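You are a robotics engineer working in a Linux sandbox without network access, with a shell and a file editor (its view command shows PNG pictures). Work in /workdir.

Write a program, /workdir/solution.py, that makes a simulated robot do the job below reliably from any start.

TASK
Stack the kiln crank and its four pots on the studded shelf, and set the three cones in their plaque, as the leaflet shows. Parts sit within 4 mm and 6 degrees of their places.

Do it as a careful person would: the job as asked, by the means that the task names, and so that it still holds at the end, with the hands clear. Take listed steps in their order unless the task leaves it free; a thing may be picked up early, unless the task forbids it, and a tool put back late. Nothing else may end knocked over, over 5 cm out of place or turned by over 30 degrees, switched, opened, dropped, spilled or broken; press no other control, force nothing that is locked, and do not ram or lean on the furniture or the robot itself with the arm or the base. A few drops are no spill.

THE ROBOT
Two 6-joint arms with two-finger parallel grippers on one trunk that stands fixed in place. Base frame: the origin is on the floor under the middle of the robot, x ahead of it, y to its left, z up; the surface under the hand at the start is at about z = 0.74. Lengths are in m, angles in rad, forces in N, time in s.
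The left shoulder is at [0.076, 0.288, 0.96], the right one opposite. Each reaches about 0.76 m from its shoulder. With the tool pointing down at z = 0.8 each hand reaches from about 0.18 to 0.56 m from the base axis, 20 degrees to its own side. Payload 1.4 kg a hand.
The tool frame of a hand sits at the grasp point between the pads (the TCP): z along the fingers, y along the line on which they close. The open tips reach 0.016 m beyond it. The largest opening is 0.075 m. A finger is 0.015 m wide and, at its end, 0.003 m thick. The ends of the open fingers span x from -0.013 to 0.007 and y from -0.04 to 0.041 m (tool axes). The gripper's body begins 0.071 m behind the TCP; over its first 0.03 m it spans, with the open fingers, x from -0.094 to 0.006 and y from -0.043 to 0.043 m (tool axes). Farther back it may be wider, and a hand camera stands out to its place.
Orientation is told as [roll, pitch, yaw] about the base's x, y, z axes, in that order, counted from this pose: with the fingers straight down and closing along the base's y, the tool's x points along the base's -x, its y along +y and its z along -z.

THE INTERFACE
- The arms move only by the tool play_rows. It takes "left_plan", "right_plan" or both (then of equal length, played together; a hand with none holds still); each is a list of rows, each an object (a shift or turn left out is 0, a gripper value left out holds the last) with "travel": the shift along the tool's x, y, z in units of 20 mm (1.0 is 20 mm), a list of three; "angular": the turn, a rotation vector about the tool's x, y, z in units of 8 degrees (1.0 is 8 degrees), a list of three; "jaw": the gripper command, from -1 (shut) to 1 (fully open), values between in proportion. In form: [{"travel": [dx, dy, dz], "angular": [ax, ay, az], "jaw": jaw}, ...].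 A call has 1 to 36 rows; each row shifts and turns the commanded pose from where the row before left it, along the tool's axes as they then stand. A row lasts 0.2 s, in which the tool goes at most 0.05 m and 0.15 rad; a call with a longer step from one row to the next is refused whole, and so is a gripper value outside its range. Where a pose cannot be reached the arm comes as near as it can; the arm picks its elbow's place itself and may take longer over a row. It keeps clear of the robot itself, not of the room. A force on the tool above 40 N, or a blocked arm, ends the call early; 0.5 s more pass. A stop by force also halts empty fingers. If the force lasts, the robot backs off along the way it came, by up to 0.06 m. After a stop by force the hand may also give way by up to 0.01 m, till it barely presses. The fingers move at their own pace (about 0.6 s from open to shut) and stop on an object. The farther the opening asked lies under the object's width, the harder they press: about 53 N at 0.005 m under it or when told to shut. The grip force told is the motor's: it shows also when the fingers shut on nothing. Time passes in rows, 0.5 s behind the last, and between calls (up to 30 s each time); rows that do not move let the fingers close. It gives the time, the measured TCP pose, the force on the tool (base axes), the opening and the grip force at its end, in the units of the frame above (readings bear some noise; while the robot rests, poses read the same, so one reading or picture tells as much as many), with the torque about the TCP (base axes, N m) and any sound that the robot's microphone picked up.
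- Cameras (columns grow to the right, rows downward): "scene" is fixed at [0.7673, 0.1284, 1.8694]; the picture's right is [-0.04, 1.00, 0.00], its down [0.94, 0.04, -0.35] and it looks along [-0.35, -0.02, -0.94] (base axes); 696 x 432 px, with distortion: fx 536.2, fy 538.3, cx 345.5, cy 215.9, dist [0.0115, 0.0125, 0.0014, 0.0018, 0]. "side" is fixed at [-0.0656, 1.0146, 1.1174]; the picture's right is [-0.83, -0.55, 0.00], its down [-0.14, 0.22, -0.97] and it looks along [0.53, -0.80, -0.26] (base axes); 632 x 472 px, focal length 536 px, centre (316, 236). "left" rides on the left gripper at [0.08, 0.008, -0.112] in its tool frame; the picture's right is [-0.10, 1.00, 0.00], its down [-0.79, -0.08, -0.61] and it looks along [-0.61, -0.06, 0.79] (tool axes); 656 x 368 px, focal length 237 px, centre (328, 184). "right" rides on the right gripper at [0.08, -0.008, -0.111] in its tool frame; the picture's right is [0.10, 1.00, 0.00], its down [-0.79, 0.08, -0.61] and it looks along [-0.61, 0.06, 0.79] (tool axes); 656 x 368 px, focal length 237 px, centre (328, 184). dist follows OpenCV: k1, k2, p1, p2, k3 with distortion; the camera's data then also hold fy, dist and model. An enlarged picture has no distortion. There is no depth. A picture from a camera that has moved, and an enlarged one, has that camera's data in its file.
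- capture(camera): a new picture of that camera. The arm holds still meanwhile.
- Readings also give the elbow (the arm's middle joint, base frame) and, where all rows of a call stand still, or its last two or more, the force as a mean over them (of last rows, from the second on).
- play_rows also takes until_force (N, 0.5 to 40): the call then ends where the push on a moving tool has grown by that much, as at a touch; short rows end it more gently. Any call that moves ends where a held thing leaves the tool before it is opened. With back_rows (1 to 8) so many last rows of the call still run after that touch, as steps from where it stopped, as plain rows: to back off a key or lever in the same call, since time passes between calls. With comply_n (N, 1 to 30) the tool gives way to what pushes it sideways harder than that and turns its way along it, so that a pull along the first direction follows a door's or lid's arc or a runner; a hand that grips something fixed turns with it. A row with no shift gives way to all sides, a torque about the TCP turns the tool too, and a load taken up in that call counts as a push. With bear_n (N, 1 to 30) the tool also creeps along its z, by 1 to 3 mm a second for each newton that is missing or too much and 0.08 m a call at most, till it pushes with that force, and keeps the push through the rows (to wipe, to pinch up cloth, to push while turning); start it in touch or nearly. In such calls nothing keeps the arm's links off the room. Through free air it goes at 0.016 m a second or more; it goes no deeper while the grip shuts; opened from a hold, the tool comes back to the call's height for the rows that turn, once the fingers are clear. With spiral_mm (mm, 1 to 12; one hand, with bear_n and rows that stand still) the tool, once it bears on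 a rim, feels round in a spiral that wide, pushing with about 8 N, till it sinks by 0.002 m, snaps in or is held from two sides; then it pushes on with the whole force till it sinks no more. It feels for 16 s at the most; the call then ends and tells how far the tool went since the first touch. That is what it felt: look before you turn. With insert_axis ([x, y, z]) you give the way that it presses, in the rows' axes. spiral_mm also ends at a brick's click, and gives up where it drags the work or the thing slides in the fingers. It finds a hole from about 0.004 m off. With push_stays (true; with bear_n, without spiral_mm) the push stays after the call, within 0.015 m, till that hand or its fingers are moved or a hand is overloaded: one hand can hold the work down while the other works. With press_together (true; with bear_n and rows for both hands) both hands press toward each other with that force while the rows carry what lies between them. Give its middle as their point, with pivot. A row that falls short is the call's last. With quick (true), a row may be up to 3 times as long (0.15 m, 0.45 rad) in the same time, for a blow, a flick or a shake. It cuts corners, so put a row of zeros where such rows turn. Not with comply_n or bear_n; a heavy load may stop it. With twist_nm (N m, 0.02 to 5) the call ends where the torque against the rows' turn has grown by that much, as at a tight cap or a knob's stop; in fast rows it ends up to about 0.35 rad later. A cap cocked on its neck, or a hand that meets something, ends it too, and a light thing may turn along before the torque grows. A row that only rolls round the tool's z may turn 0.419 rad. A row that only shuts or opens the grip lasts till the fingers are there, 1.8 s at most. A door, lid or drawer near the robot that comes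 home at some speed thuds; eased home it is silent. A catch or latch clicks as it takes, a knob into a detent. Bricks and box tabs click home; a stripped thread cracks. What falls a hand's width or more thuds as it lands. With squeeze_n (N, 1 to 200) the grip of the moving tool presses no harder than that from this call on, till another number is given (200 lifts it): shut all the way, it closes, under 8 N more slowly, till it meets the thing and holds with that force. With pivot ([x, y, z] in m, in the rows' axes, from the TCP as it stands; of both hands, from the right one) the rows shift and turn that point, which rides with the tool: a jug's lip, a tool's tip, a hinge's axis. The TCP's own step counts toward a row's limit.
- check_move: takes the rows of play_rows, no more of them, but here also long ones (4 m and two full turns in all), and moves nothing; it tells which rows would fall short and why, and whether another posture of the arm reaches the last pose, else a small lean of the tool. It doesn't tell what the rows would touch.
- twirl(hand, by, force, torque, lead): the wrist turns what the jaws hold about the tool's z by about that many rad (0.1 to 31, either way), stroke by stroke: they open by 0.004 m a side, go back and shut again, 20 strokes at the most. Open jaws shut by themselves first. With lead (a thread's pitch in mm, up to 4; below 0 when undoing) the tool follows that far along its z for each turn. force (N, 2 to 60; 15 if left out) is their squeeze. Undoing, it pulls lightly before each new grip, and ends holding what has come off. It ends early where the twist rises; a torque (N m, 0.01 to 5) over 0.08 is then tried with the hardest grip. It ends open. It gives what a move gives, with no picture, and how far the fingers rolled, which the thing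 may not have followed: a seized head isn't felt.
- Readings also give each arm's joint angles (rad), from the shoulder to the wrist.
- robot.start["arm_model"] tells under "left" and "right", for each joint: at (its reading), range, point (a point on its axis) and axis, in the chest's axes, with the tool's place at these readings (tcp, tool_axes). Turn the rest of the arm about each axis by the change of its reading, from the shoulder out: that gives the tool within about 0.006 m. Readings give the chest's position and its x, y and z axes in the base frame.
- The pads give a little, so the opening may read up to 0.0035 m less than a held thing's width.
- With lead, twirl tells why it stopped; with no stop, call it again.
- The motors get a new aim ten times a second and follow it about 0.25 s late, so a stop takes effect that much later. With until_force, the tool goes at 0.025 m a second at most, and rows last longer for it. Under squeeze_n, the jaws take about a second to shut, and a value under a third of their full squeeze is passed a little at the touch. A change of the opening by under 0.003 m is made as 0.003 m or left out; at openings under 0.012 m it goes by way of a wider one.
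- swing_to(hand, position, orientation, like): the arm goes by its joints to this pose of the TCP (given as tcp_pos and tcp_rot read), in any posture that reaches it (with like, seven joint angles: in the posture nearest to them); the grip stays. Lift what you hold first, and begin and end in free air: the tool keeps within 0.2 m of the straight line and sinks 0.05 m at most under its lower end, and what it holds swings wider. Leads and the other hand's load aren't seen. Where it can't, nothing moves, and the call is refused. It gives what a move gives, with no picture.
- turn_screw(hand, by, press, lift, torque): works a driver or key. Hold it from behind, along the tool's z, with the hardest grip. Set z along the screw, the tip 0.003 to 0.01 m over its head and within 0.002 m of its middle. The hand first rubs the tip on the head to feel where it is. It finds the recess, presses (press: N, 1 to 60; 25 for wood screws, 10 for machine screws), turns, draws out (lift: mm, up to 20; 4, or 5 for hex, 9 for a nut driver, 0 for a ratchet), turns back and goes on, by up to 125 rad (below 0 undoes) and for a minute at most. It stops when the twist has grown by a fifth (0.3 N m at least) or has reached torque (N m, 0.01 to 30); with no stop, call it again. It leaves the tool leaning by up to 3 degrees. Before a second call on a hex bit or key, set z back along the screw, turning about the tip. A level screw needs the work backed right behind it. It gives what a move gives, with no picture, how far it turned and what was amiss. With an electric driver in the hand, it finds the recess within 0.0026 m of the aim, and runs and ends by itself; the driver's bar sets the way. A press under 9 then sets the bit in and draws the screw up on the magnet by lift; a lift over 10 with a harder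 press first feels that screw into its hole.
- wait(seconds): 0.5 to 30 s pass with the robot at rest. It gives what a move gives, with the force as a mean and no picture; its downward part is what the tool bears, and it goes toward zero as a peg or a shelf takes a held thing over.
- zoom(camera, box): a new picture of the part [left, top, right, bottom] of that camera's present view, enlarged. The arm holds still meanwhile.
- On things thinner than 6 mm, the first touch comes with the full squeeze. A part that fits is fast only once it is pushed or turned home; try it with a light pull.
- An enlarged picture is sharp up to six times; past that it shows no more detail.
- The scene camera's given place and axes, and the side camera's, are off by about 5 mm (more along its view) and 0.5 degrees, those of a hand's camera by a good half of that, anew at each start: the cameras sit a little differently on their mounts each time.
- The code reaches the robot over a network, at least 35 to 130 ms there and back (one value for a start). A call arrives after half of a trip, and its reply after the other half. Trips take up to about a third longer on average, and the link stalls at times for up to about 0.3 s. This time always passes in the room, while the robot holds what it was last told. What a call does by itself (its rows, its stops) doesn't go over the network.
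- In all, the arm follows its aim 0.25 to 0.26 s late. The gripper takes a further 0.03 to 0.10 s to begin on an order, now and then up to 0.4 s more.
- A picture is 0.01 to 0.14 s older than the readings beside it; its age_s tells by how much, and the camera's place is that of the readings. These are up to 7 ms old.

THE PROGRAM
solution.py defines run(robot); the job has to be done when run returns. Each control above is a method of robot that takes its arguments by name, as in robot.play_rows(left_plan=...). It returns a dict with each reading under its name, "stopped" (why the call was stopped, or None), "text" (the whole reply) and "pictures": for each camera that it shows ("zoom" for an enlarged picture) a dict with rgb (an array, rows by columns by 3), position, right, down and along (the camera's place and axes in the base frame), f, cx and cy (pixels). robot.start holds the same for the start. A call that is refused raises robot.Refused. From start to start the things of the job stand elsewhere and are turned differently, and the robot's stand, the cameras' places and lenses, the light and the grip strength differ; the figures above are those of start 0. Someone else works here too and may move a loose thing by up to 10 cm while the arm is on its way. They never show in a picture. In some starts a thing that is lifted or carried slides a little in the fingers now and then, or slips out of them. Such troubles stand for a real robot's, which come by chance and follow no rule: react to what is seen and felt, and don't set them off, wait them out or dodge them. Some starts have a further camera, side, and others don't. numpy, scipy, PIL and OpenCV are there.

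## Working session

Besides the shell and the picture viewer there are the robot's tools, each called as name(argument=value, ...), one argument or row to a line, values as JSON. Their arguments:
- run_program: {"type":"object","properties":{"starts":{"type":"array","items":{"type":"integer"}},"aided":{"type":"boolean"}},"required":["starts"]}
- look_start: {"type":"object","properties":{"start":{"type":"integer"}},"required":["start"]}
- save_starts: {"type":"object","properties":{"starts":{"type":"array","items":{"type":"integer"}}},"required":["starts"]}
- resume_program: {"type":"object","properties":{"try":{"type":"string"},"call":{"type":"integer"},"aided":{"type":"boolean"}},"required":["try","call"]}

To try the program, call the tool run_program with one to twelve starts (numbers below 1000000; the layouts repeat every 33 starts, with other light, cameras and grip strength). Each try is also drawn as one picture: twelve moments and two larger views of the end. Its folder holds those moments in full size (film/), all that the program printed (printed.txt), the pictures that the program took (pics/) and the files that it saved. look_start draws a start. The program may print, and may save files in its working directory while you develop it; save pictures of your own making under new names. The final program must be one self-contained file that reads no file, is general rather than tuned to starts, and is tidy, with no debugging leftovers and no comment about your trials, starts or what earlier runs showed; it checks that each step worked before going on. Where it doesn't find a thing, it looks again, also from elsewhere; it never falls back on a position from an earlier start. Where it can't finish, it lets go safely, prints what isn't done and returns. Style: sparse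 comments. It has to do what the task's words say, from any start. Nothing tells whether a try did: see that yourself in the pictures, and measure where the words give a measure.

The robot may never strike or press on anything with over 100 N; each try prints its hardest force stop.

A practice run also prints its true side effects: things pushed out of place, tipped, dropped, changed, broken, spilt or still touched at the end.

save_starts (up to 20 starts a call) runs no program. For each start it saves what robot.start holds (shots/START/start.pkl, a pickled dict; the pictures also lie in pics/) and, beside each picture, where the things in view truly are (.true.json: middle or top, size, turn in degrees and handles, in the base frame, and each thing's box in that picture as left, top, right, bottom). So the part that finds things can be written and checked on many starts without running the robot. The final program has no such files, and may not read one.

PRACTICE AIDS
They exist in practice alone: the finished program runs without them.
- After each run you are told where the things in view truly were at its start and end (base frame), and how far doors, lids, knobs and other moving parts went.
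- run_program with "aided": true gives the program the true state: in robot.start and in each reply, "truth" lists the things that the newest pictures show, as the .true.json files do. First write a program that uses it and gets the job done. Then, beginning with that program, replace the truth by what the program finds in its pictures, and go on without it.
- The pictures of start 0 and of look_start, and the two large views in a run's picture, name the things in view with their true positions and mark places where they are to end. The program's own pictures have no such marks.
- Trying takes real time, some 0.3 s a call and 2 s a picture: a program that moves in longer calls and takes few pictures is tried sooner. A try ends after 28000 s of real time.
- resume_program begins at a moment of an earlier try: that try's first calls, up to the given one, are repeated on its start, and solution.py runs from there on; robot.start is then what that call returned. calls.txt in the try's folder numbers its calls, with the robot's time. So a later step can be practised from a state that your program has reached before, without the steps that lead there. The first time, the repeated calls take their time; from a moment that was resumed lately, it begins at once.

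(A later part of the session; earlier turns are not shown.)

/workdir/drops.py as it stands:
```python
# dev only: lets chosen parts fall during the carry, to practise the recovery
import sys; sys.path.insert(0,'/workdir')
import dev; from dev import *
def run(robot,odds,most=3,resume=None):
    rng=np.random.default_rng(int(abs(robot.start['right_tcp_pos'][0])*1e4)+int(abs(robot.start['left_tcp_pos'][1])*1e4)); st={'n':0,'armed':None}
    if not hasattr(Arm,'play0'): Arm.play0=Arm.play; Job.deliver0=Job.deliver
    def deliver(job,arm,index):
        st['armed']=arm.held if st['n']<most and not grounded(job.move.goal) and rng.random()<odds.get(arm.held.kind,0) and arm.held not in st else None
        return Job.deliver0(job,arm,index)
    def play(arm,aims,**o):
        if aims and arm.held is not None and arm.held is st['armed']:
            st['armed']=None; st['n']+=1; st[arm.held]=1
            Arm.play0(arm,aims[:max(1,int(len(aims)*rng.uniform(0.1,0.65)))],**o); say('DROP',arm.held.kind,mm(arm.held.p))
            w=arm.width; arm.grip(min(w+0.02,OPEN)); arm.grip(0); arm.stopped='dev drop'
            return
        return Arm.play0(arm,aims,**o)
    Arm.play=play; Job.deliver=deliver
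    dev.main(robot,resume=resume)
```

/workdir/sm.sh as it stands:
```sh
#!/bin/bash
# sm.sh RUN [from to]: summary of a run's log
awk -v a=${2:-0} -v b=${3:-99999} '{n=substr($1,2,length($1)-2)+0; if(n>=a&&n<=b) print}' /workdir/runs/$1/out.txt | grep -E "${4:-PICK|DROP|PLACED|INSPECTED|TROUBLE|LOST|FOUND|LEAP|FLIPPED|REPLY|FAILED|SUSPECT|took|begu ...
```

```bash
cd /workdir && ./sm.sh 028_start26 712 747 . | cut -c1-150; ./sm.sh 028_start28 105 170 "PICK|LOST|FOUND|SUSP|PLACED"; ./sm.sh 028_start28 170 700 "PLACED|INSP"
```

```text
[712] shift miss [-0.6 1.5 -0.3] [6.3 0.3 3.5] F [0.8 -0.2 -1.4]
[714] look l [-0.4 0.2 0.2 -0.2 0.2 0.2] 0.93/400 purple [-0.1 0.3 0.1 0.2 -1. 4.4] 0.91/196 3s
[718] look l [-0.3 -0. -0.2 0.7 -1.1 0.2] 0.84/2829 purple [-0. -0.5 0.1 -7.6 -2.1 -0.2] 0.90/161 9s
[719] shift miss [0.8 -1. -0.6] [-4.9 -6.7 -3.4] F [-0.3 0.9 1.1]
[721] look l [-0. -0.4 -0.3 0.4 -0.7 -0.6] 0.84/2890 purple [0.1 -0.4 0.1 -7.6 -2.4 -0.7] 0.90/169 6s
[722] shift miss [1.8 -0.1 0.9] [-5.5 -7.2 -0.4] F [0.4 0.7 0.7]
[723] shift miss [0.5 0.3 -0.8] [-0.2 7.3 6.7] F [0.3 -0.5 0.8]
[723] settle [0.1 0.3 -0.8] in 2
[724] shift miss [-1.5 1. -3. ] [2.8 4.3 1.9] F [-2.2 1.1 3.9]
[725] shift miss [-3.7 1.7 -5. ] [6.1 15. -0.5] F [-0.4 0.1 2.5]
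[726] shift miss [-1.8 -0.6 -0.6] [3.9 1.4 -2.9] F [0.6 0.2 -1.5]
[728] look l [-0.3 0.1 -0.3 0.8 -0.4 -0.6] 0.83/2882 purple [-0.2 -0.3 0.1 -0.2 0.3 -0.5] 0.89/163 6s
[729] shift miss [0.3 1.3 0.6] [-3. -3.6 3.2] F [1.4 -0.5 -0.2]
[730] shift miss [1.1 0.7 0.1] [-1. -0. 1.] F [0.8 -0.3 0. ]
[731] shift miss [0.2 0.3 -0.4] [-0.2 3.1 0.4] F [-0.3 -0.8 0.2]
[731] settle [0.1 0.3 -0.4] in 3
[732] shift miss [-2.8 0.9 -2.8] [1.8 11.5 -0.5] F [0.1 1. 1.8]
[733] shift miss [-4.3 0.8 -4.6] [2.6 17.5 -2. ] F [-3. 0.5 5.8]
[734] shift miss [-1. -0.4 0.2] [1.1 5.6 -2.8] F [0.5 -0.5 -0.2]
[736] look l [-0.3 0.3 -0. 0.4 -0.5 -0.8] 0.80/2963 purple [-0.3 -0.3 0.1 0.6 0.7 2.1] 0.88/163 6s
[737] shift miss [0.3 -1.4 1.8] [1.2 -4.7 -1.9] F [-0.3 0.8 0.3]
[738] shift miss [0.3 -0.6 0.5] [0.7 -5.7 -0.2] F [1.1 -0.6 -0.5]
[739] shift miss [0.3 0.2 0.4] [1.3 -4.4 0.7] F [1.3 -0.2 -0.4]
[739] settle [0.5 0.2 0.4] in 3
[740] shift miss [-0.3 0.1 -1.1] [-2.4 3.1 -2.1] F [0.2 0.4 0.5]
[741] shift miss [-0.1 -0.3 -1.1] [-3.4 3.7 -3.9] F [-0.7 -0.2 0.2]
[742] shift miss [-0.4 -0.5 -0. ] [-4. 4.6 -2.8] F [-2.1 1.6 0.9]
[742] release at [355.5 182.6 761.1] force [-2.1 1.6 0.9]
[743] jump [-0. -0. -0.4]
[744] shift miss [-0.8 0.8 -2.2] [3.7 3.6 1.2] F [0. 0.1 0.2]
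[746] look l [-0.1 0.2 -0.1 0.5 -0.8 0.2] 0.80/2927 purple [0.1 0. 0. 0. 0. 2.1] 0.40/232 4s
[746] PLACED purple [7.2 -2.7 0. ] vs shelf [30.1 -92.9 21.1] yaw 4.8 t=1924
[105] LOST tall [597.2 4.9 785.7]
[108] FOUND tall [555.1 -468.4 752.4] lean 90
[108] PICK tall left [644.3 -36.4 740. ] -> [686.3 152. 756. ] tilt 54 pt [0. 0. 56.] cost 0.8+0.0
[139] PLACED tall [-0.2 -0.2 0. ] vs shelf [0.4 72. 16. ] yaw -0.0 t=339
[139] PICK tall right [532. -303.6 740. ] -> [578.9 88.7 756. ] tilt 54 pt [0. 0. 56.] cost 0.1+0.1
[146] look r [-0.7 -0.4 0.1 -3.7 -2.7 0.3] 0.84/1429 tall [0.4 0.7 0. 0. 0. 0. ] 0.92/453 SUSPECT [('tall', '0.09/111')] 4s
[150] look r [-0.5 -0.3 -0. 0. -1.1 -1. ] 0.78/1891 tall [-1.1 -0.5 0. 0. 0. 0. ] 0.92/422 SUSPECT [('tall', '0.11/230')] 5s
[155] look r [-0.3 -0.2 -0.5 0.5 0.4 -0.2] 0.86/1118 tall [2.2 1. 0.6 13.3 -23.1 0.3] 0.97/326 SUSPECT [('tall', '0.04/103')] 4s
[156] look r [0. -0.1 -0. 0.1 -0.1 -0. ] 0.79/622 tall [2.1 0.9 0.6 13.1 -27.7 0.3] 0.96/105 SUSPECT [('tall', '0.05/103')] 3s
[156] LOST tall [554.8 -468.4 752.4]
[167] FOUND tall [592.9 5.8 740. ] lean 0
[182] PLACED tall [0. 0.7 0. ] vs shelf [62. -35.5 16. ] yaw -0.0 t=487
[214] PLACED tall [0.8 0.1 0. ] vs shelf [-62.7 -35.5 16. ] yaw 0.0 t=571
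[243] PLACED setter [-0.2 1. 0. ] vs shelf [-0.5 -0. 86. ] yaw -0.2 t=637
[246] INSPECTED blue [-0.8 0.7 16. ] in 3
[280] PLACED pink [2.2 -0.2 0. ] vs shelf [-0. 2.2 98. ] yaw 0.0 t=714
[312] PLACED short [1.9 0.1 0. ] vs shelf [-0.1 74.5 98. ] yaw -0.0 t=785
[344] PLACED short [1. 0.6 0. ] vs shelf [61. -34.5 98. ] yaw -0.0 t=855
[374] PLACED short [0.8 -0.7 0. ] vs shelf [-62. -34.5 98. ] yaw -0.0 t=938
[404] PLACED setter [0.3 -0.4 0. ] vs shelf [4.9 3.9 138. ] yaw 1.7 t=1010
[407] INSPECTED blue [-0.3 0.7 16. ] in 3
[410] INSPECTED pink [-0.2 2.5 98. ] in 3
[438] PLACED green [-1.2 -0.3 0. ] vs shelf [200.9 -235.3 0. ] yaw -0.0 t=1110
[469] PLACED green [2.4 0. 0. ] vs shelf [0.2 3.7 150. ] yaw 0.0 t=1195
[474] INSPECTED green [0.4 2.9 150. ] in 5
[502] PLACED short [0.1 -0.4 0. ] vs shelf [-0.3 74.8 150. ] yaw 0.0 t=1278
[533] PLACED short [0.5 0.4 0. ] vs shelf [60.9 -34.1 150. ] yaw 0.0 t=1363
[564] PLACED short [-0. 0.1 0. ] vs shelf [-62.1 -34.9 150. ] yaw 0.0 t=1445
[607] PLACED setter [1.5 -1.4 0. ] vs shelf [1.9 2.7 190. ] yaw 0.0 t=1586
[609] INSPECTED green [1. 2.8 150. ] in 2
[642] PLACED yellow [0.3 -0.1 0. ] vs shelf [1.2 1.7 202. ] yaw -0.0 t=1673
[645] INSPECTED blue [-0.8 0.3 16. ] in 3
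[648] INSPECTED pink [-0.3 1.8 98. ] in 3
[651] INSPECTED green [1.2 3.1 150. ] in 3
[680] PLACED plaque [-0.8 -2.2 0. ] vs shelf [-8.3 -207. 0. ] yaw -17.2 t=1781
```

```bash
cd /workdir && ls && cat solution.py && wc -l src/*.py
```

```text
__pycache__
acc.py
ba.py
ba2.py
ba3.py
bak
build.py
cal1.py
cal2.py
cal3.py
cal4.py
cal5.py
calls.py
col.py
col2.py
col3.py
cone1.py
crop.py
dbg1.py
det1.py
dev.py
devlib.py
drift.py
drops.py
ed.py
ex.sh
ex6.py
ex6.sh
exp1.py
exp2.py
exp3.py
exp4.py
exp5.py
exp6.py
exp7.py
falltest.py
final.py
fing.py
fing2.py
fit8.py
fit8b.py
furn.py
furn2.py
furn3.py
furn4.py
grip0.py
inhand.py
inhand2.py
jams.py
keep.py
lag1.py
lag2.py
lag3.py
lay.py
mapdraw.py
maps.py
meas0.py
mk.sh
montage.py
mos.py
moves.py
numfit.py
offline1.py
ortho0.py
out.txt
over.py
pics
pics.py
plantest.py
plantest2.py
potmove.py
prior.py
rat2.py
rattle.py
rel.py
runs
sagdata.py
sagfit.py
sagfit2.py
sagfit3.py
sagfit4.py
setr.py
shots
sm.sh
solution.py
src
start0
state.py
stitch.py
stk.py
surv.py
t.py
t2.py
tmp
tri.py
truth.py
viz.py
y1.py
y2.py
import sys; sys.path.insert(0,'/workdir')
import drops
def run(robot): drops.run(robot,{'tall':0.15,'short':0.12,'blue':0.1,'pink':0.1,'green':0.1,'yellow':0.1,'plaque':0.1},most=2)
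   298 src/arm.py
   149 src/find.py
   498 src/job.py
   117 src/kin.py
   223 src/plan.py
   157 src/room.py
   303 src/shapes.py
   331 src/sight.py
   334 src/vision.py
  2410 total
```

```bash
cd /workdir && cat src/job.py
```

```text
from sight import *
from contextlib import suppress

GUIDES = {'tall': 0.0082, 'short': 0.0084, 'setter': PEG, **dict.fromkeys(CONES, 0.0159 - SOCKET)}
LEVELS = (('blue', 'tall', 0.07), ('pink', 'short', 0.04), ('green', 'short', 0.04))
PLAQUE_AT = (0, -0.1025, SHELF_TOP)
GROPES = (0, -0.0017, 0.0017, 0, -0.0033, 0.0033)  # aims along the line of sight for a part that catches


def sits(body, goal, slack):
    """Whether a body stands in a place."""
    off = body.p - goal.p
    turn = wrap(body.yaw - goal.yaw, PERIODS[body.kind]) if body.kind in PERIODS else 0
    return math.hypot(*off[:2]) < slack and abs(off[2]) < 0.002 and body.lean < 0.08 and abs(turn) < 25 * slack


def leaflet(room, studs, skip):
    """The leaflet's places up to its first unfinished level, each with the part that fills it or None."""
    shelf, steps = room.one('shelf'), []
    if shelf is None:
        return [(Body('shelf', SHAPES['shelf'], TABLE * UP), None)]

    def step(kind, places, R):
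        goals = [Body(kind, SHAPES[kind], p, R) for p in places]
        there = [(b, 0.01 if room.over(b, skip) else 0.006) for b in room.all(kind) if b not in skip]
        parts = [next((b for b, slack in there if sits(b, g, slack)), None) for g in goals]
        steps.extend(zip(goals, parts))
        return all(parts) and parts

    z, hub, pegs = SHELF_TOP, shelf.p, shelf.at(studs)
    for pot, pillar, height in LEVELS:
        potted = step(pot, [toward((hub + shelf.p) / 2, shelf.at(z * UP), 0)], shelf.R)
        pillars = step(pillar, [toward(p, shelf.at(s + z * UP), 0.0006) for p, s in zip(pegs, studs)], shelf.R)
        if not (potted and pillars):
            return steps
        z, pegs = z + height, np.array([b.at(height * UP) for b in pillars])
        turn = sum(np.cross(s, shelf.local(p))[2] for p, s in zip(pegs, studs)) / (3 * RING ** 2)
        setter = step('setter', [toward(pegs.mean(0), shelf.at(z * UP), 0.0004)], shelf.R @ rz(turn))
        if not setter:
            return steps
        z, hub = z + PLATE, setter[0].p
    if step('yellow', [toward((hub + shelf.p) / 2, shelf.at(z * UP), 0)], shelf.R):
        for plaque in step('plaque', [shelf.at(PLAQUE_AT)], shelf.R) or ():
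            for kind, at in zip(CONES, SOCKETS['plaque']):
                step(kind, [plaque.at(at)], plaque.R)
    return steps


class Job:
    def __init__(self, robot):
        self.arms = [Arm(robot, hand) for hand in SIDE]
        self.sight = Sight(robot, self.arms)
        self.room = self.sight.room
        self.robot, self.busy, self.move, self.studs = robot, self.arms[0], None, None
        self.rests, self.unfound, self.shunned, self.placed = {}, {}, [], []
        self.amiss, self.shaken = set(), set()

    def other(self, arm):
        return self.arms[arm is self.arms[0]]

    def park(self, arm):
        """Takes an arm aside, out of the scene camera's way."""
        if arm not in self.rests:
            eye = self.sight.eye.p
            rays = lifted(spots_in(self.room.area, 0.03), TABLE) - eye
            rays /= np.linalg.norm(rays, axis=1)[:, None]

            def shade(q):
                balls = arm.balls(q[None], OPEN)[1][0, 2 * len(PADS) - 3:]
                off = balls[:, :3] - eye
                near = (off ** 2).sum(1) - (rays @ off.T) ** 2 < (balls[:, 3] + 0.015) ** 2
                return near.any(1).mean() + 0.015 * np.linalg.norm(q - arm.q) + 0.1 * arm.pose(q)[0][0]

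            self.rests[arm] = sorted((q for q in arm.havens() if q[0] * SIDE[arm.hand] > 0.3), key=shade)
        for q in self.rests[arm]:
            if np.abs(q - arm.q).max() < 0.06:
                return
            clear = self.room.sweep_gaps(arm, [q], arm.width, None)[1][0] > 0.019
            path = clear and self.room.route(arm, q, self.other(arm), arm.width)
            if path:
                return arm.follow(path)
        raise Trouble(f'the {arm.hand} arm has no way out')

    def travel(self, arm, q):
        """Moves an arm to a posture if there is a free way."""
        self.park(self.other(arm))
        path = self.room.route(arm, q, self.other(arm), arm.width)
        if path:
            self.busy = arm
            arm.follow(path)
        return bool(path)

    def narrow(self, arm, width):
        """Brings the empty fingers closer together, where nothing stands between them."""
        wide = arm.width
        for q in [arm.q] + arm.detours(arm.q) + arm.havens():
            clear = self.room.sweep_gaps(arm, [q] * 5, np.linspace(width, wide, 5), None)[1].min() > 0.005
            if clear and (q is arm.q or self.travel(arm, q)):
                arm.grip(width)
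                if arm.width < width + 0.004:
                    return
                arm.grip(wide)
                break
        raise Trouble(f'the {arm.hand} fingers are not free')

    def go(self, arm, q, width=None):
        """Brings an arm to a posture, and its empty fingers to an opening."""
        self.park(self.other(arm))
        self.busy = arm
        if width is not None and width < arm.width - 0.002:
            self.narrow(arm, width)
        if not self.travel(arm, q):
            raise Trouble(f'the {arm.hand} arm has no free way')
        if width is not None and width > arm.width + 0.002:
            arm.grip(width)

    def peer(self, arm, spots, weights):
        """Looks at points from a good place; returns the fit and how well each point was seen."""
        for q, seen in self.sight.vantages(arm, spots, weights)[:6]:
            if self.travel(arm, q):
                return self.sight.look(arm), seen
        return None, np.zeros(len(spots))

    def begin(self):
        """Maps the table and lets each arm find itself in that map."""
        sight, room = self.sight, self.room
        for arm in self.arms[::-1]:
            self.park(arm)
        sight.survey()
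        spots = lifted(spots_in(room.area, 0.03), TABLE + 0.02)
        unseen = np.ones(len(spots))
        for arm in self.arms:
            sight.find_mount(arm)
            good = 0
            for _ in range(7):
                known = np.exp(-(cdist(spots, [b.p for b in room.bodies] + [[9, 9, 9]]) / 0.06) ** 2).sum(1)
                fit, seen = self.peer(arm, spots, unseen * (0.3 + np.minimum(known, 2)))
                unseen *= 1 - (0.8 if fit else 0.4) * seen
                if fit:
                    sight.scan(fit.views[0], list(sight.missing()), blockers=fit.riders)
                    good += 1
                if good == 3:
                    break
            else:
                raise Trouble(f'the {arm.hand} camera shows nothing known')
        room.furnish(room.corner, np.mean([arm.x[PART['base']][:3] for arm in self.arms], 0))

    def review(self):
        """Looks for what is missing, and for what is not where it was."""
        sight, room = self.sight, self.room
        spots = lifted(spots_in(room.area, 0.025), TABLE + 0.02)
        unseen, against = np.ones(len(spots)), {}
        for attempt in range(12):
            if not sight.missing():
                sight.lost = []
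            if not sight.suspects and sight.missing() in ({}, self.unfound):
                return
            suspects = list(sight.suspects)
            if attempt == 0:
                camera, fit = self.busy.hand, sight.look(self.busy)
            elif attempt == 1:
                for arm in (self.busy, self.other(self.busy)):
                    self.park(arm)
                camera, fit = 'scene', sight.overview()
            else:
                hints = [b.p + 0.02 * UP for b in suspects]
                pts = np.vstack([spots] + hints)
                near = np.exp(-(cdist(spots, hints + [b.p for b in sight.lost] + [[9, 9, 9]]) / 0.12) ** 2).sum(1)
                weights = np.r_[unseen * (0.05 + near), [40] * len(hints)]
                arm = max((a for a in self.arms if a.held is None),
                          key=lambda a: weights @ np.exp(-(cdist(pts, [arm_root(a.hand)])[:, 0] / 0.4) ** 2))
                camera, (fit, seen) = arm.hand, self.peer(arm, pts, weights)
                unseen *= 1 - 0.8 * seen[:len(spots)]
            if fit:
                for body in suspects if attempt or fit.support()[0] > 0.4 else ():
                    share, count = fit.support([body])
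                    against[body] = against.get(body, 0) + count * (count > 15 and share < 0.4)
                    if body in sight.suspects and against[body] > 65:
                        sight.lose(body)
                guesses = sight.lost + [goal for goal, part in self.steps() if part is None]
                sight.hunt(camera, fit.views[0], fit.riders, guesses if attempt else [])
        sight.suspects.clear()
        self.unfound = sight.missing()

    def check(self, arm, focus, target=None):
        """A close look that has to agree with the map."""
        fit = self.sight.look(arm, focus, target) or self.sight.look(arm, focus, target)
        if fit is None:
            raise Trouble(f'the {arm.hand} camera does not show what was expected')
        for body in self.sight.suspects:
            if np.linalg.norm(body.p - arm.tool()[0]) < 0.1 + body.shape.radius:
                raise Trouble(f'the {body.kind} is not where it was')
        return fit

    def pick(self, move):
        take, body, planned = move.take, move.body, move.body.copy()
        arm, grasp, up = take.arm, take.grasp, rise_for(body) * UP
        p, R = take.tool_at(body)
        self.go(arm, arm.joints(p + up, R), grasp.openings[0])

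        def sight_on():
            body.doubt = standing_doubt(body, 0.002, 0.03)
            self.check(arm, [body], body)
            if np.linalg.norm(body.p - planned.p) > 0.005 or np.linalg.norm(log(body.R @ planned.R.T)) > 0.2:
                raise Trouble(f'the {body.kind} has shifted')
            return take.tool_at(body)

        p, R = sight_on()
        arm.shift(p + 0.7 * up, R)
        arm.settle(p + 0.7 * up, R, 0.002, 0.005)
        arm.shift(p + 0.005 * UP, R)
        p, R = sight_on()
        arm.settle(p, R, 0.0012, 0.0012)
        arm.grip(0, grasp.squeeze)
        if abs(arm.width - grasp.width + 0.001) > 0.004:
            found = arm.width
            arm.grip(grasp.openings[0])
            raise Trouble(f'the fingers closed to {found:.3f} m on the {body.kind}')
        arm.hold(body)
        arm.centre(rz(take.spin) @ grasp.point, rz(take.spin) @ grasp.poses[1][1][:, 1])
        arm.bearing = True
        self.amiss.discard(body)
        arm.shift(arm.tool()[0] + up, R)
        self.check(arm, [body])

    def place(self, give, seat):
        arm, body, load, planned = give.arm, give.arm.held, give.arm.load, seat().p
        guide, aside = GUIDES.get(body.kind, 0.0) * (body.kind in CONES or not grounded(seat())), np.zeros(3)
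        on_pegs = guide > 0 and body.kind == 'setter'

        def over(height, trim=0.0):
            goal = seat()
            return arm.tool_for(goal.p + height * UP + aside + trim, goal.R @ rz(give.spin))

        def miss():
            return body.p - seat().p - aside

        def sight_on():
            for near in self.room.all(*SOCKETS, *CONES) if body.kind in CONES else ():
                near.doubt = np.maximum(near.doubt, standing_doubt(near, 0.001, 0.01))
            self.check(arm, [body, seat()])
            if np.linalg.norm(arm.load[0] - load[0]) > 0.005 or np.linalg.norm(log(arm.load[1] @ load[1].T)) > 0.1:
                raise Trouble(f'the {body.kind} has slid in the fingers')
            if np.linalg.norm(seat().p - planned) > 0.008:
                raise Trouble(f'the place for the {body.kind} has shifted')

        def sink(height, trim=0.0):
            arm.shift(*over(height, trim), pace=0.15, gain=0)

        def lower(attempt):
            for depth, lag in ((0.009, 0.006),) if on_pegs else ((0.004, 0.0035), (0.006, 0.0035)) if guide else ():
                sink(guide - depth)
                if miss()[2] > guide - depth + lag and (attempt < 3 or body.kind not in PILLARS):
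                    return
            sink(0)
            for depth in (0.001, 0.002) if guide or body.kind in PILLARS else ():
                if miss()[2] > 0.0009:
                    sink(-depth)
            if body.kind not in PILLARS + CONES:
                arm.bearing = False  # the hand would spring up if it let go of a weight
                sink(-0.002 if guide else -0.0007)
            trim = np.zeros(3)
            for _ in range(4 * on_pegs):  # pillars that are pushed aslant would rock once the setter is let go
                if math.hypot(*miss()[:2]) < 0.0007:
                    break
                trim -= 0.8 * miss() * [1, 1, 0]
                sink(-0.002, trim)
            if on_pegs:
                arm.pause(1)

        def leeway(attempt):
            """How far over its place and how far beside it the part may be let go."""
            if not guide:
                return 0.007 if attempt else 0.002, 0.0015 + 0.0004 * attempt
            if on_pegs:
                return min(0.0012 + 0.0004 * attempt, 0.0025), 0.001 + 0.0001 * attempt
            return 0.005 if body.kind in CONES else 0.002, 0.01

        self.go(arm, arm.joints(*over(RISE)))
        sight_on()
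        hover, jams = guide + (0.006 if body.kind == 'plaque' else 0.003), 0
        for attempt in range(6):
            aside = unit((body.p - arm.eye().p) * [1, 1, 0]) * GROPES[jams] * (not on_pegs)
            arm.shift(*over(hover + 0.006))
            sight_on()
            loaded = arm.droop
            rest = arm.settle(*over(hover), 0.0007 if body.kind in CONES else 0.001, 0.0015, arm.load[0])[2]
            if rest < -0.009:
                arm.droop = loaded
                raise Trouble(f'something holds the {body.kind} up')
            loaded = arm.droop if rest > -0.0025 else loaded
            lower(attempt)
            high, wide = leeway(attempt)
            if miss()[2] < high and math.hypot(*miss()[:2]) < wide:
                break
            jams += guide > 0
            arm.droop, arm.bearing = loaded, True
        else:
            raise Trouble(f'the {body.kind} does not go home')
        body.p[2], body.R = seat().p[2], levelled(body)
        arm.release(give.grasp.openings[1])
        body.doubt = standing_doubt(body, 0.0015, 0.02)
        self.placed.append(body)
        p, R = arm.tool()
        arm.shift(p + RISE * UP, R)
        self.check(arm, [body], body)

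    def steps(self):
        shelf = self.room.one('shelf')
        if shelf is not None and self.studs is None:
            self.studs = sorted(STUDS, key=lambda s: -shelf.at(s)[0])
        return leaflet(self.room, self.studs, [*self.sight.carried(), *self.amiss])

    def loose(self):
        """The placed parts that no peg or socket holds, each with whether it seems well within its tolerance."""
        found = {}
        for goal, part in self.steps():
            if part is not None and part.kind in (*POTS, 'plaque'):
                hemmed = (part not in self.placed[-1:]) + (len(self.room.over(part)) > 1)
                slack = 0.002 + 0.0004 * self.placed.count(part) + 0.0006 * hemmed
                found[part] = sits(part, goal, min(slack, 0.0036))
        return found

    def inspect(self, part):
        """Measures a placed part from close by; one that two looks find off its place is marked to be set anew."""
        spots, against = part.at(part.shape.corners * [1.1, 1.1, 0.95] + 0.002 * UP), 0

        def lookouts():
            if np.linalg.norm(self.busy.tool()[0] - part.p) < 0.12:
                yield self.busy
            found = [(seen.mean(), arm, q) for arm in self.arms for q, seen in self.sight.vantages(arm, spots, np.ones(len(spots)))]
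            for _, arm, q in sorted(found, key=lambda f: -f[0])[:12:3]:
                if self.travel(arm, q):
                    yield arm

        for arm in lookouts():
            part.doubt = standing_doubt(part, 0.002, 0.03)
            fit = self.sight.look(arm, [part], part)
            share, count = fit.support([part]) if fit else (0, 0)
            if count > 60:
                if share > 0.5 and self.loose().get(part):
                    return
                against += 1
                if against == 2:
                    return self.amiss.add(part)

    def refuges(self, body, near):
        """Places on the table near a point for the held part, turned as it was to be set down or as it was taken."""
        def far(spots):
            return 3 * np.linalg.norm(spots - near, axis=1)

        ends = [self.move.goal, self.move.origin]
        for like in sorted(ends if self.move.setbacks < 2 else ends[::-1], key=grounded, reverse=True):
            yield from free_spots(self.room, body, far, levelled(like))

    def deliver(self, arm, index):
        """Sets the held part in its place in the leaflet, or else on the table to be taken anew."""
        body, move, goal = arm.held, self.move, self.steps()[index][0]
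        grasp = move.take.grasp.as_held(arm.load)
        home = move.goal if grounded(move.goal) else move.origin

        def seat():
            now = self.steps()
            if len(now) <= index:
                raise Trouble('the stack has come apart')
            return now[index][0]

        def options():
            if home is move.origin and goal.kind == body.kind and move.setbacks < 3:
                yield seat
            for spot in self.refuges(body, home.at(body.shape.height / 2 * UP)):
                yield lambda: self.room.socketed(spot)

        for option in options():
            for give in stances(self.room, arm, option(), [grasp], RISE, [body], True, 0.0).values():
                if option is seat and body.kind in ('setter', 'yellow'):
                    self.shaken.update(b for b in self.loose() if body.kind == 'yellow' or not self.room.over(b, [body]))
                return self.place(give, option)
        raise Trouble(f'there is no place for the {body.kind}')

    def advance(self):
        """Takes or sets one part toward the leaflet's next open place; returns False when there is none."""
        room, shelf = self.room, self.room.one('shelf')
        if shelf is None:
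            raise Trouble('the shelf was not found')
        holder = next((arm for arm in self.arms if arm.held is not None), None)
        for part, good in self.loose().items() if holder is None else ():
            if not good or part in self.shaken:
                self.shaken.discard(part)
                self.inspect(part)
        steps = self.steps()
        index = next((k for k, (_, part) in enumerate(steps) if part is None), None)
        if index is None:
            return False
        if holder:
            self.deliver(holder, index)
            return True
        goal, seated = steps[index][0], [part for _, part in steps]
        strays = [b for b in room.over(shelf) if b not in seated and b.kind not in ('plaque', *CONES)]
        top = max(strays, key=lambda b: b.p[2], default=None)
        fallen = [b for b in room.all(*FALLEN_GRASPS) if b.lean > FALLEN]
        bodies = [b for b in room.all(goal.kind) if b not in seated + fallen and not (b in self.amiss and room.over(b))]
        cones = [cone for b in room.all(goal.kind) for cone in room.cones_in(b)]
        aside = cones or [top] * (top not in [None] + bodies + fallen) + fallen
        self.move = next(filter(None, (plan_aside(room, self.arms, b) for b in aside)), None)
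        if self.move is None and bodies and not cones:
            self.move = plan_move(room, self.arms, bodies, goal, self.shunned, self.placed)
        if self.move is None:
            self.placed, self.amiss = [*self.amiss, *self.placed], set()
            raise Trouble(f'no arm can bring a {goal.kind} part to its place')
        self.pick(self.move)
        return True

    def recover(self):
        """After a setback: finds out what the hands hold, and lifts the busy one clear."""
        reply, self.unfound = self.robot.wait(seconds=1.5), {}
        for arm in self.arms:
            arm.read(reply)
            if arm.held is not None and arm.width < EMPTY:
                self.sight.lose(arm.held)
                arm.held = None
        if self.move is not None:
            self.move.setbacks += 1
            self.shunned = self.shunned[-3:] + [self.move.take]
        arm = self.busy
        p, R = arm.tool()
        for height in (0.08, 0.06, 0.04, 0.025) if p[2] < TABLE + 0.26 else ():
            path = arm.rough_joints(p + np.linspace(0, height, 7)[:, None] * UP, R)
            if within(path, 0.02).all():
                gaps = self.room.sweep_gaps(arm, path, arm.width, self.other(arm))[1]
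                if gaps.min() > min(gaps[0] - 0.002, 0.002):
                    return arm.shift(p + height * UP, R)

    def confirm(self):
        """A last look from above, with the hands clear."""
        for arm in (self.busy, self.other(self.busy)):
            self.park(arm)
        self.sight.overview()
        self.review()
        return self.unfinished() is None

    def unfinished(self):
        """The kind of the first part that is not in its place."""
        return next((goal.kind for goal, part in self.steps() if part is None), None)

    def work(self):
        """Goes on till the job is done, or till setbacks pile up with no headway."""
        begun, troubled, setbacks, furthest = False, False, 0, 0
        for _ in range(160):
            try:
                if troubled:
                    troubled = False
                    self.recover()
                if not begun:
                    self.begin()
                    begun = True
                self.review()
                if not self.advance() and self.confirm():
                    return
                seated = sum(part is not None for _, part in self.steps())
                setbacks, furthest = setbacks * (seated <= furthest), max(furthest, seated)
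            except Trouble as trouble:
                print('Setback:', trouble)
                troubled, setbacks = True, setbacks + 1
                if setbacks > 10:
                    return

    def let_go(self, arm):
        """Leaves what a hand still holds on the nearest clear spot, or else on whatever lies below."""
        body = arm.held
        grasp = self.move.take.grasp.as_held(arm.load)
        for spot in self.refuges(body, body.p):
            for give in stances(self.room, arm, spot, [grasp], RISE, [body], True, 0.0).values():
                with suppress(Trouble):
                    self.place(give, lambda: self.room.socketed(spot))
                if arm.held is None:
                    return
        with suppress(Trouble):
            p, R = arm.tool()
            arm.shift(p - (lowest(body) - TABLE) * UP, R, pace=0.15, until_force=6)
        arm.release(grasp.openings[0])

    def finish(self):
        """Empties the hands and takes them clear."""
        for arm in (self.busy, self.other(self.busy)):
            with suppress(Trouble):
                if arm.held is not None:
                    self.let_go(arm)
            with suppress(Trouble):
                self.park(arm)


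def run(robot):
    job = Job(robot)
    job.work()
    job.finish()
    kind = job.unfinished()
    print(f'Not done: the {kind} part is not in its place, nor what follows it in the leaflet.' if kind else 'Done.')
```

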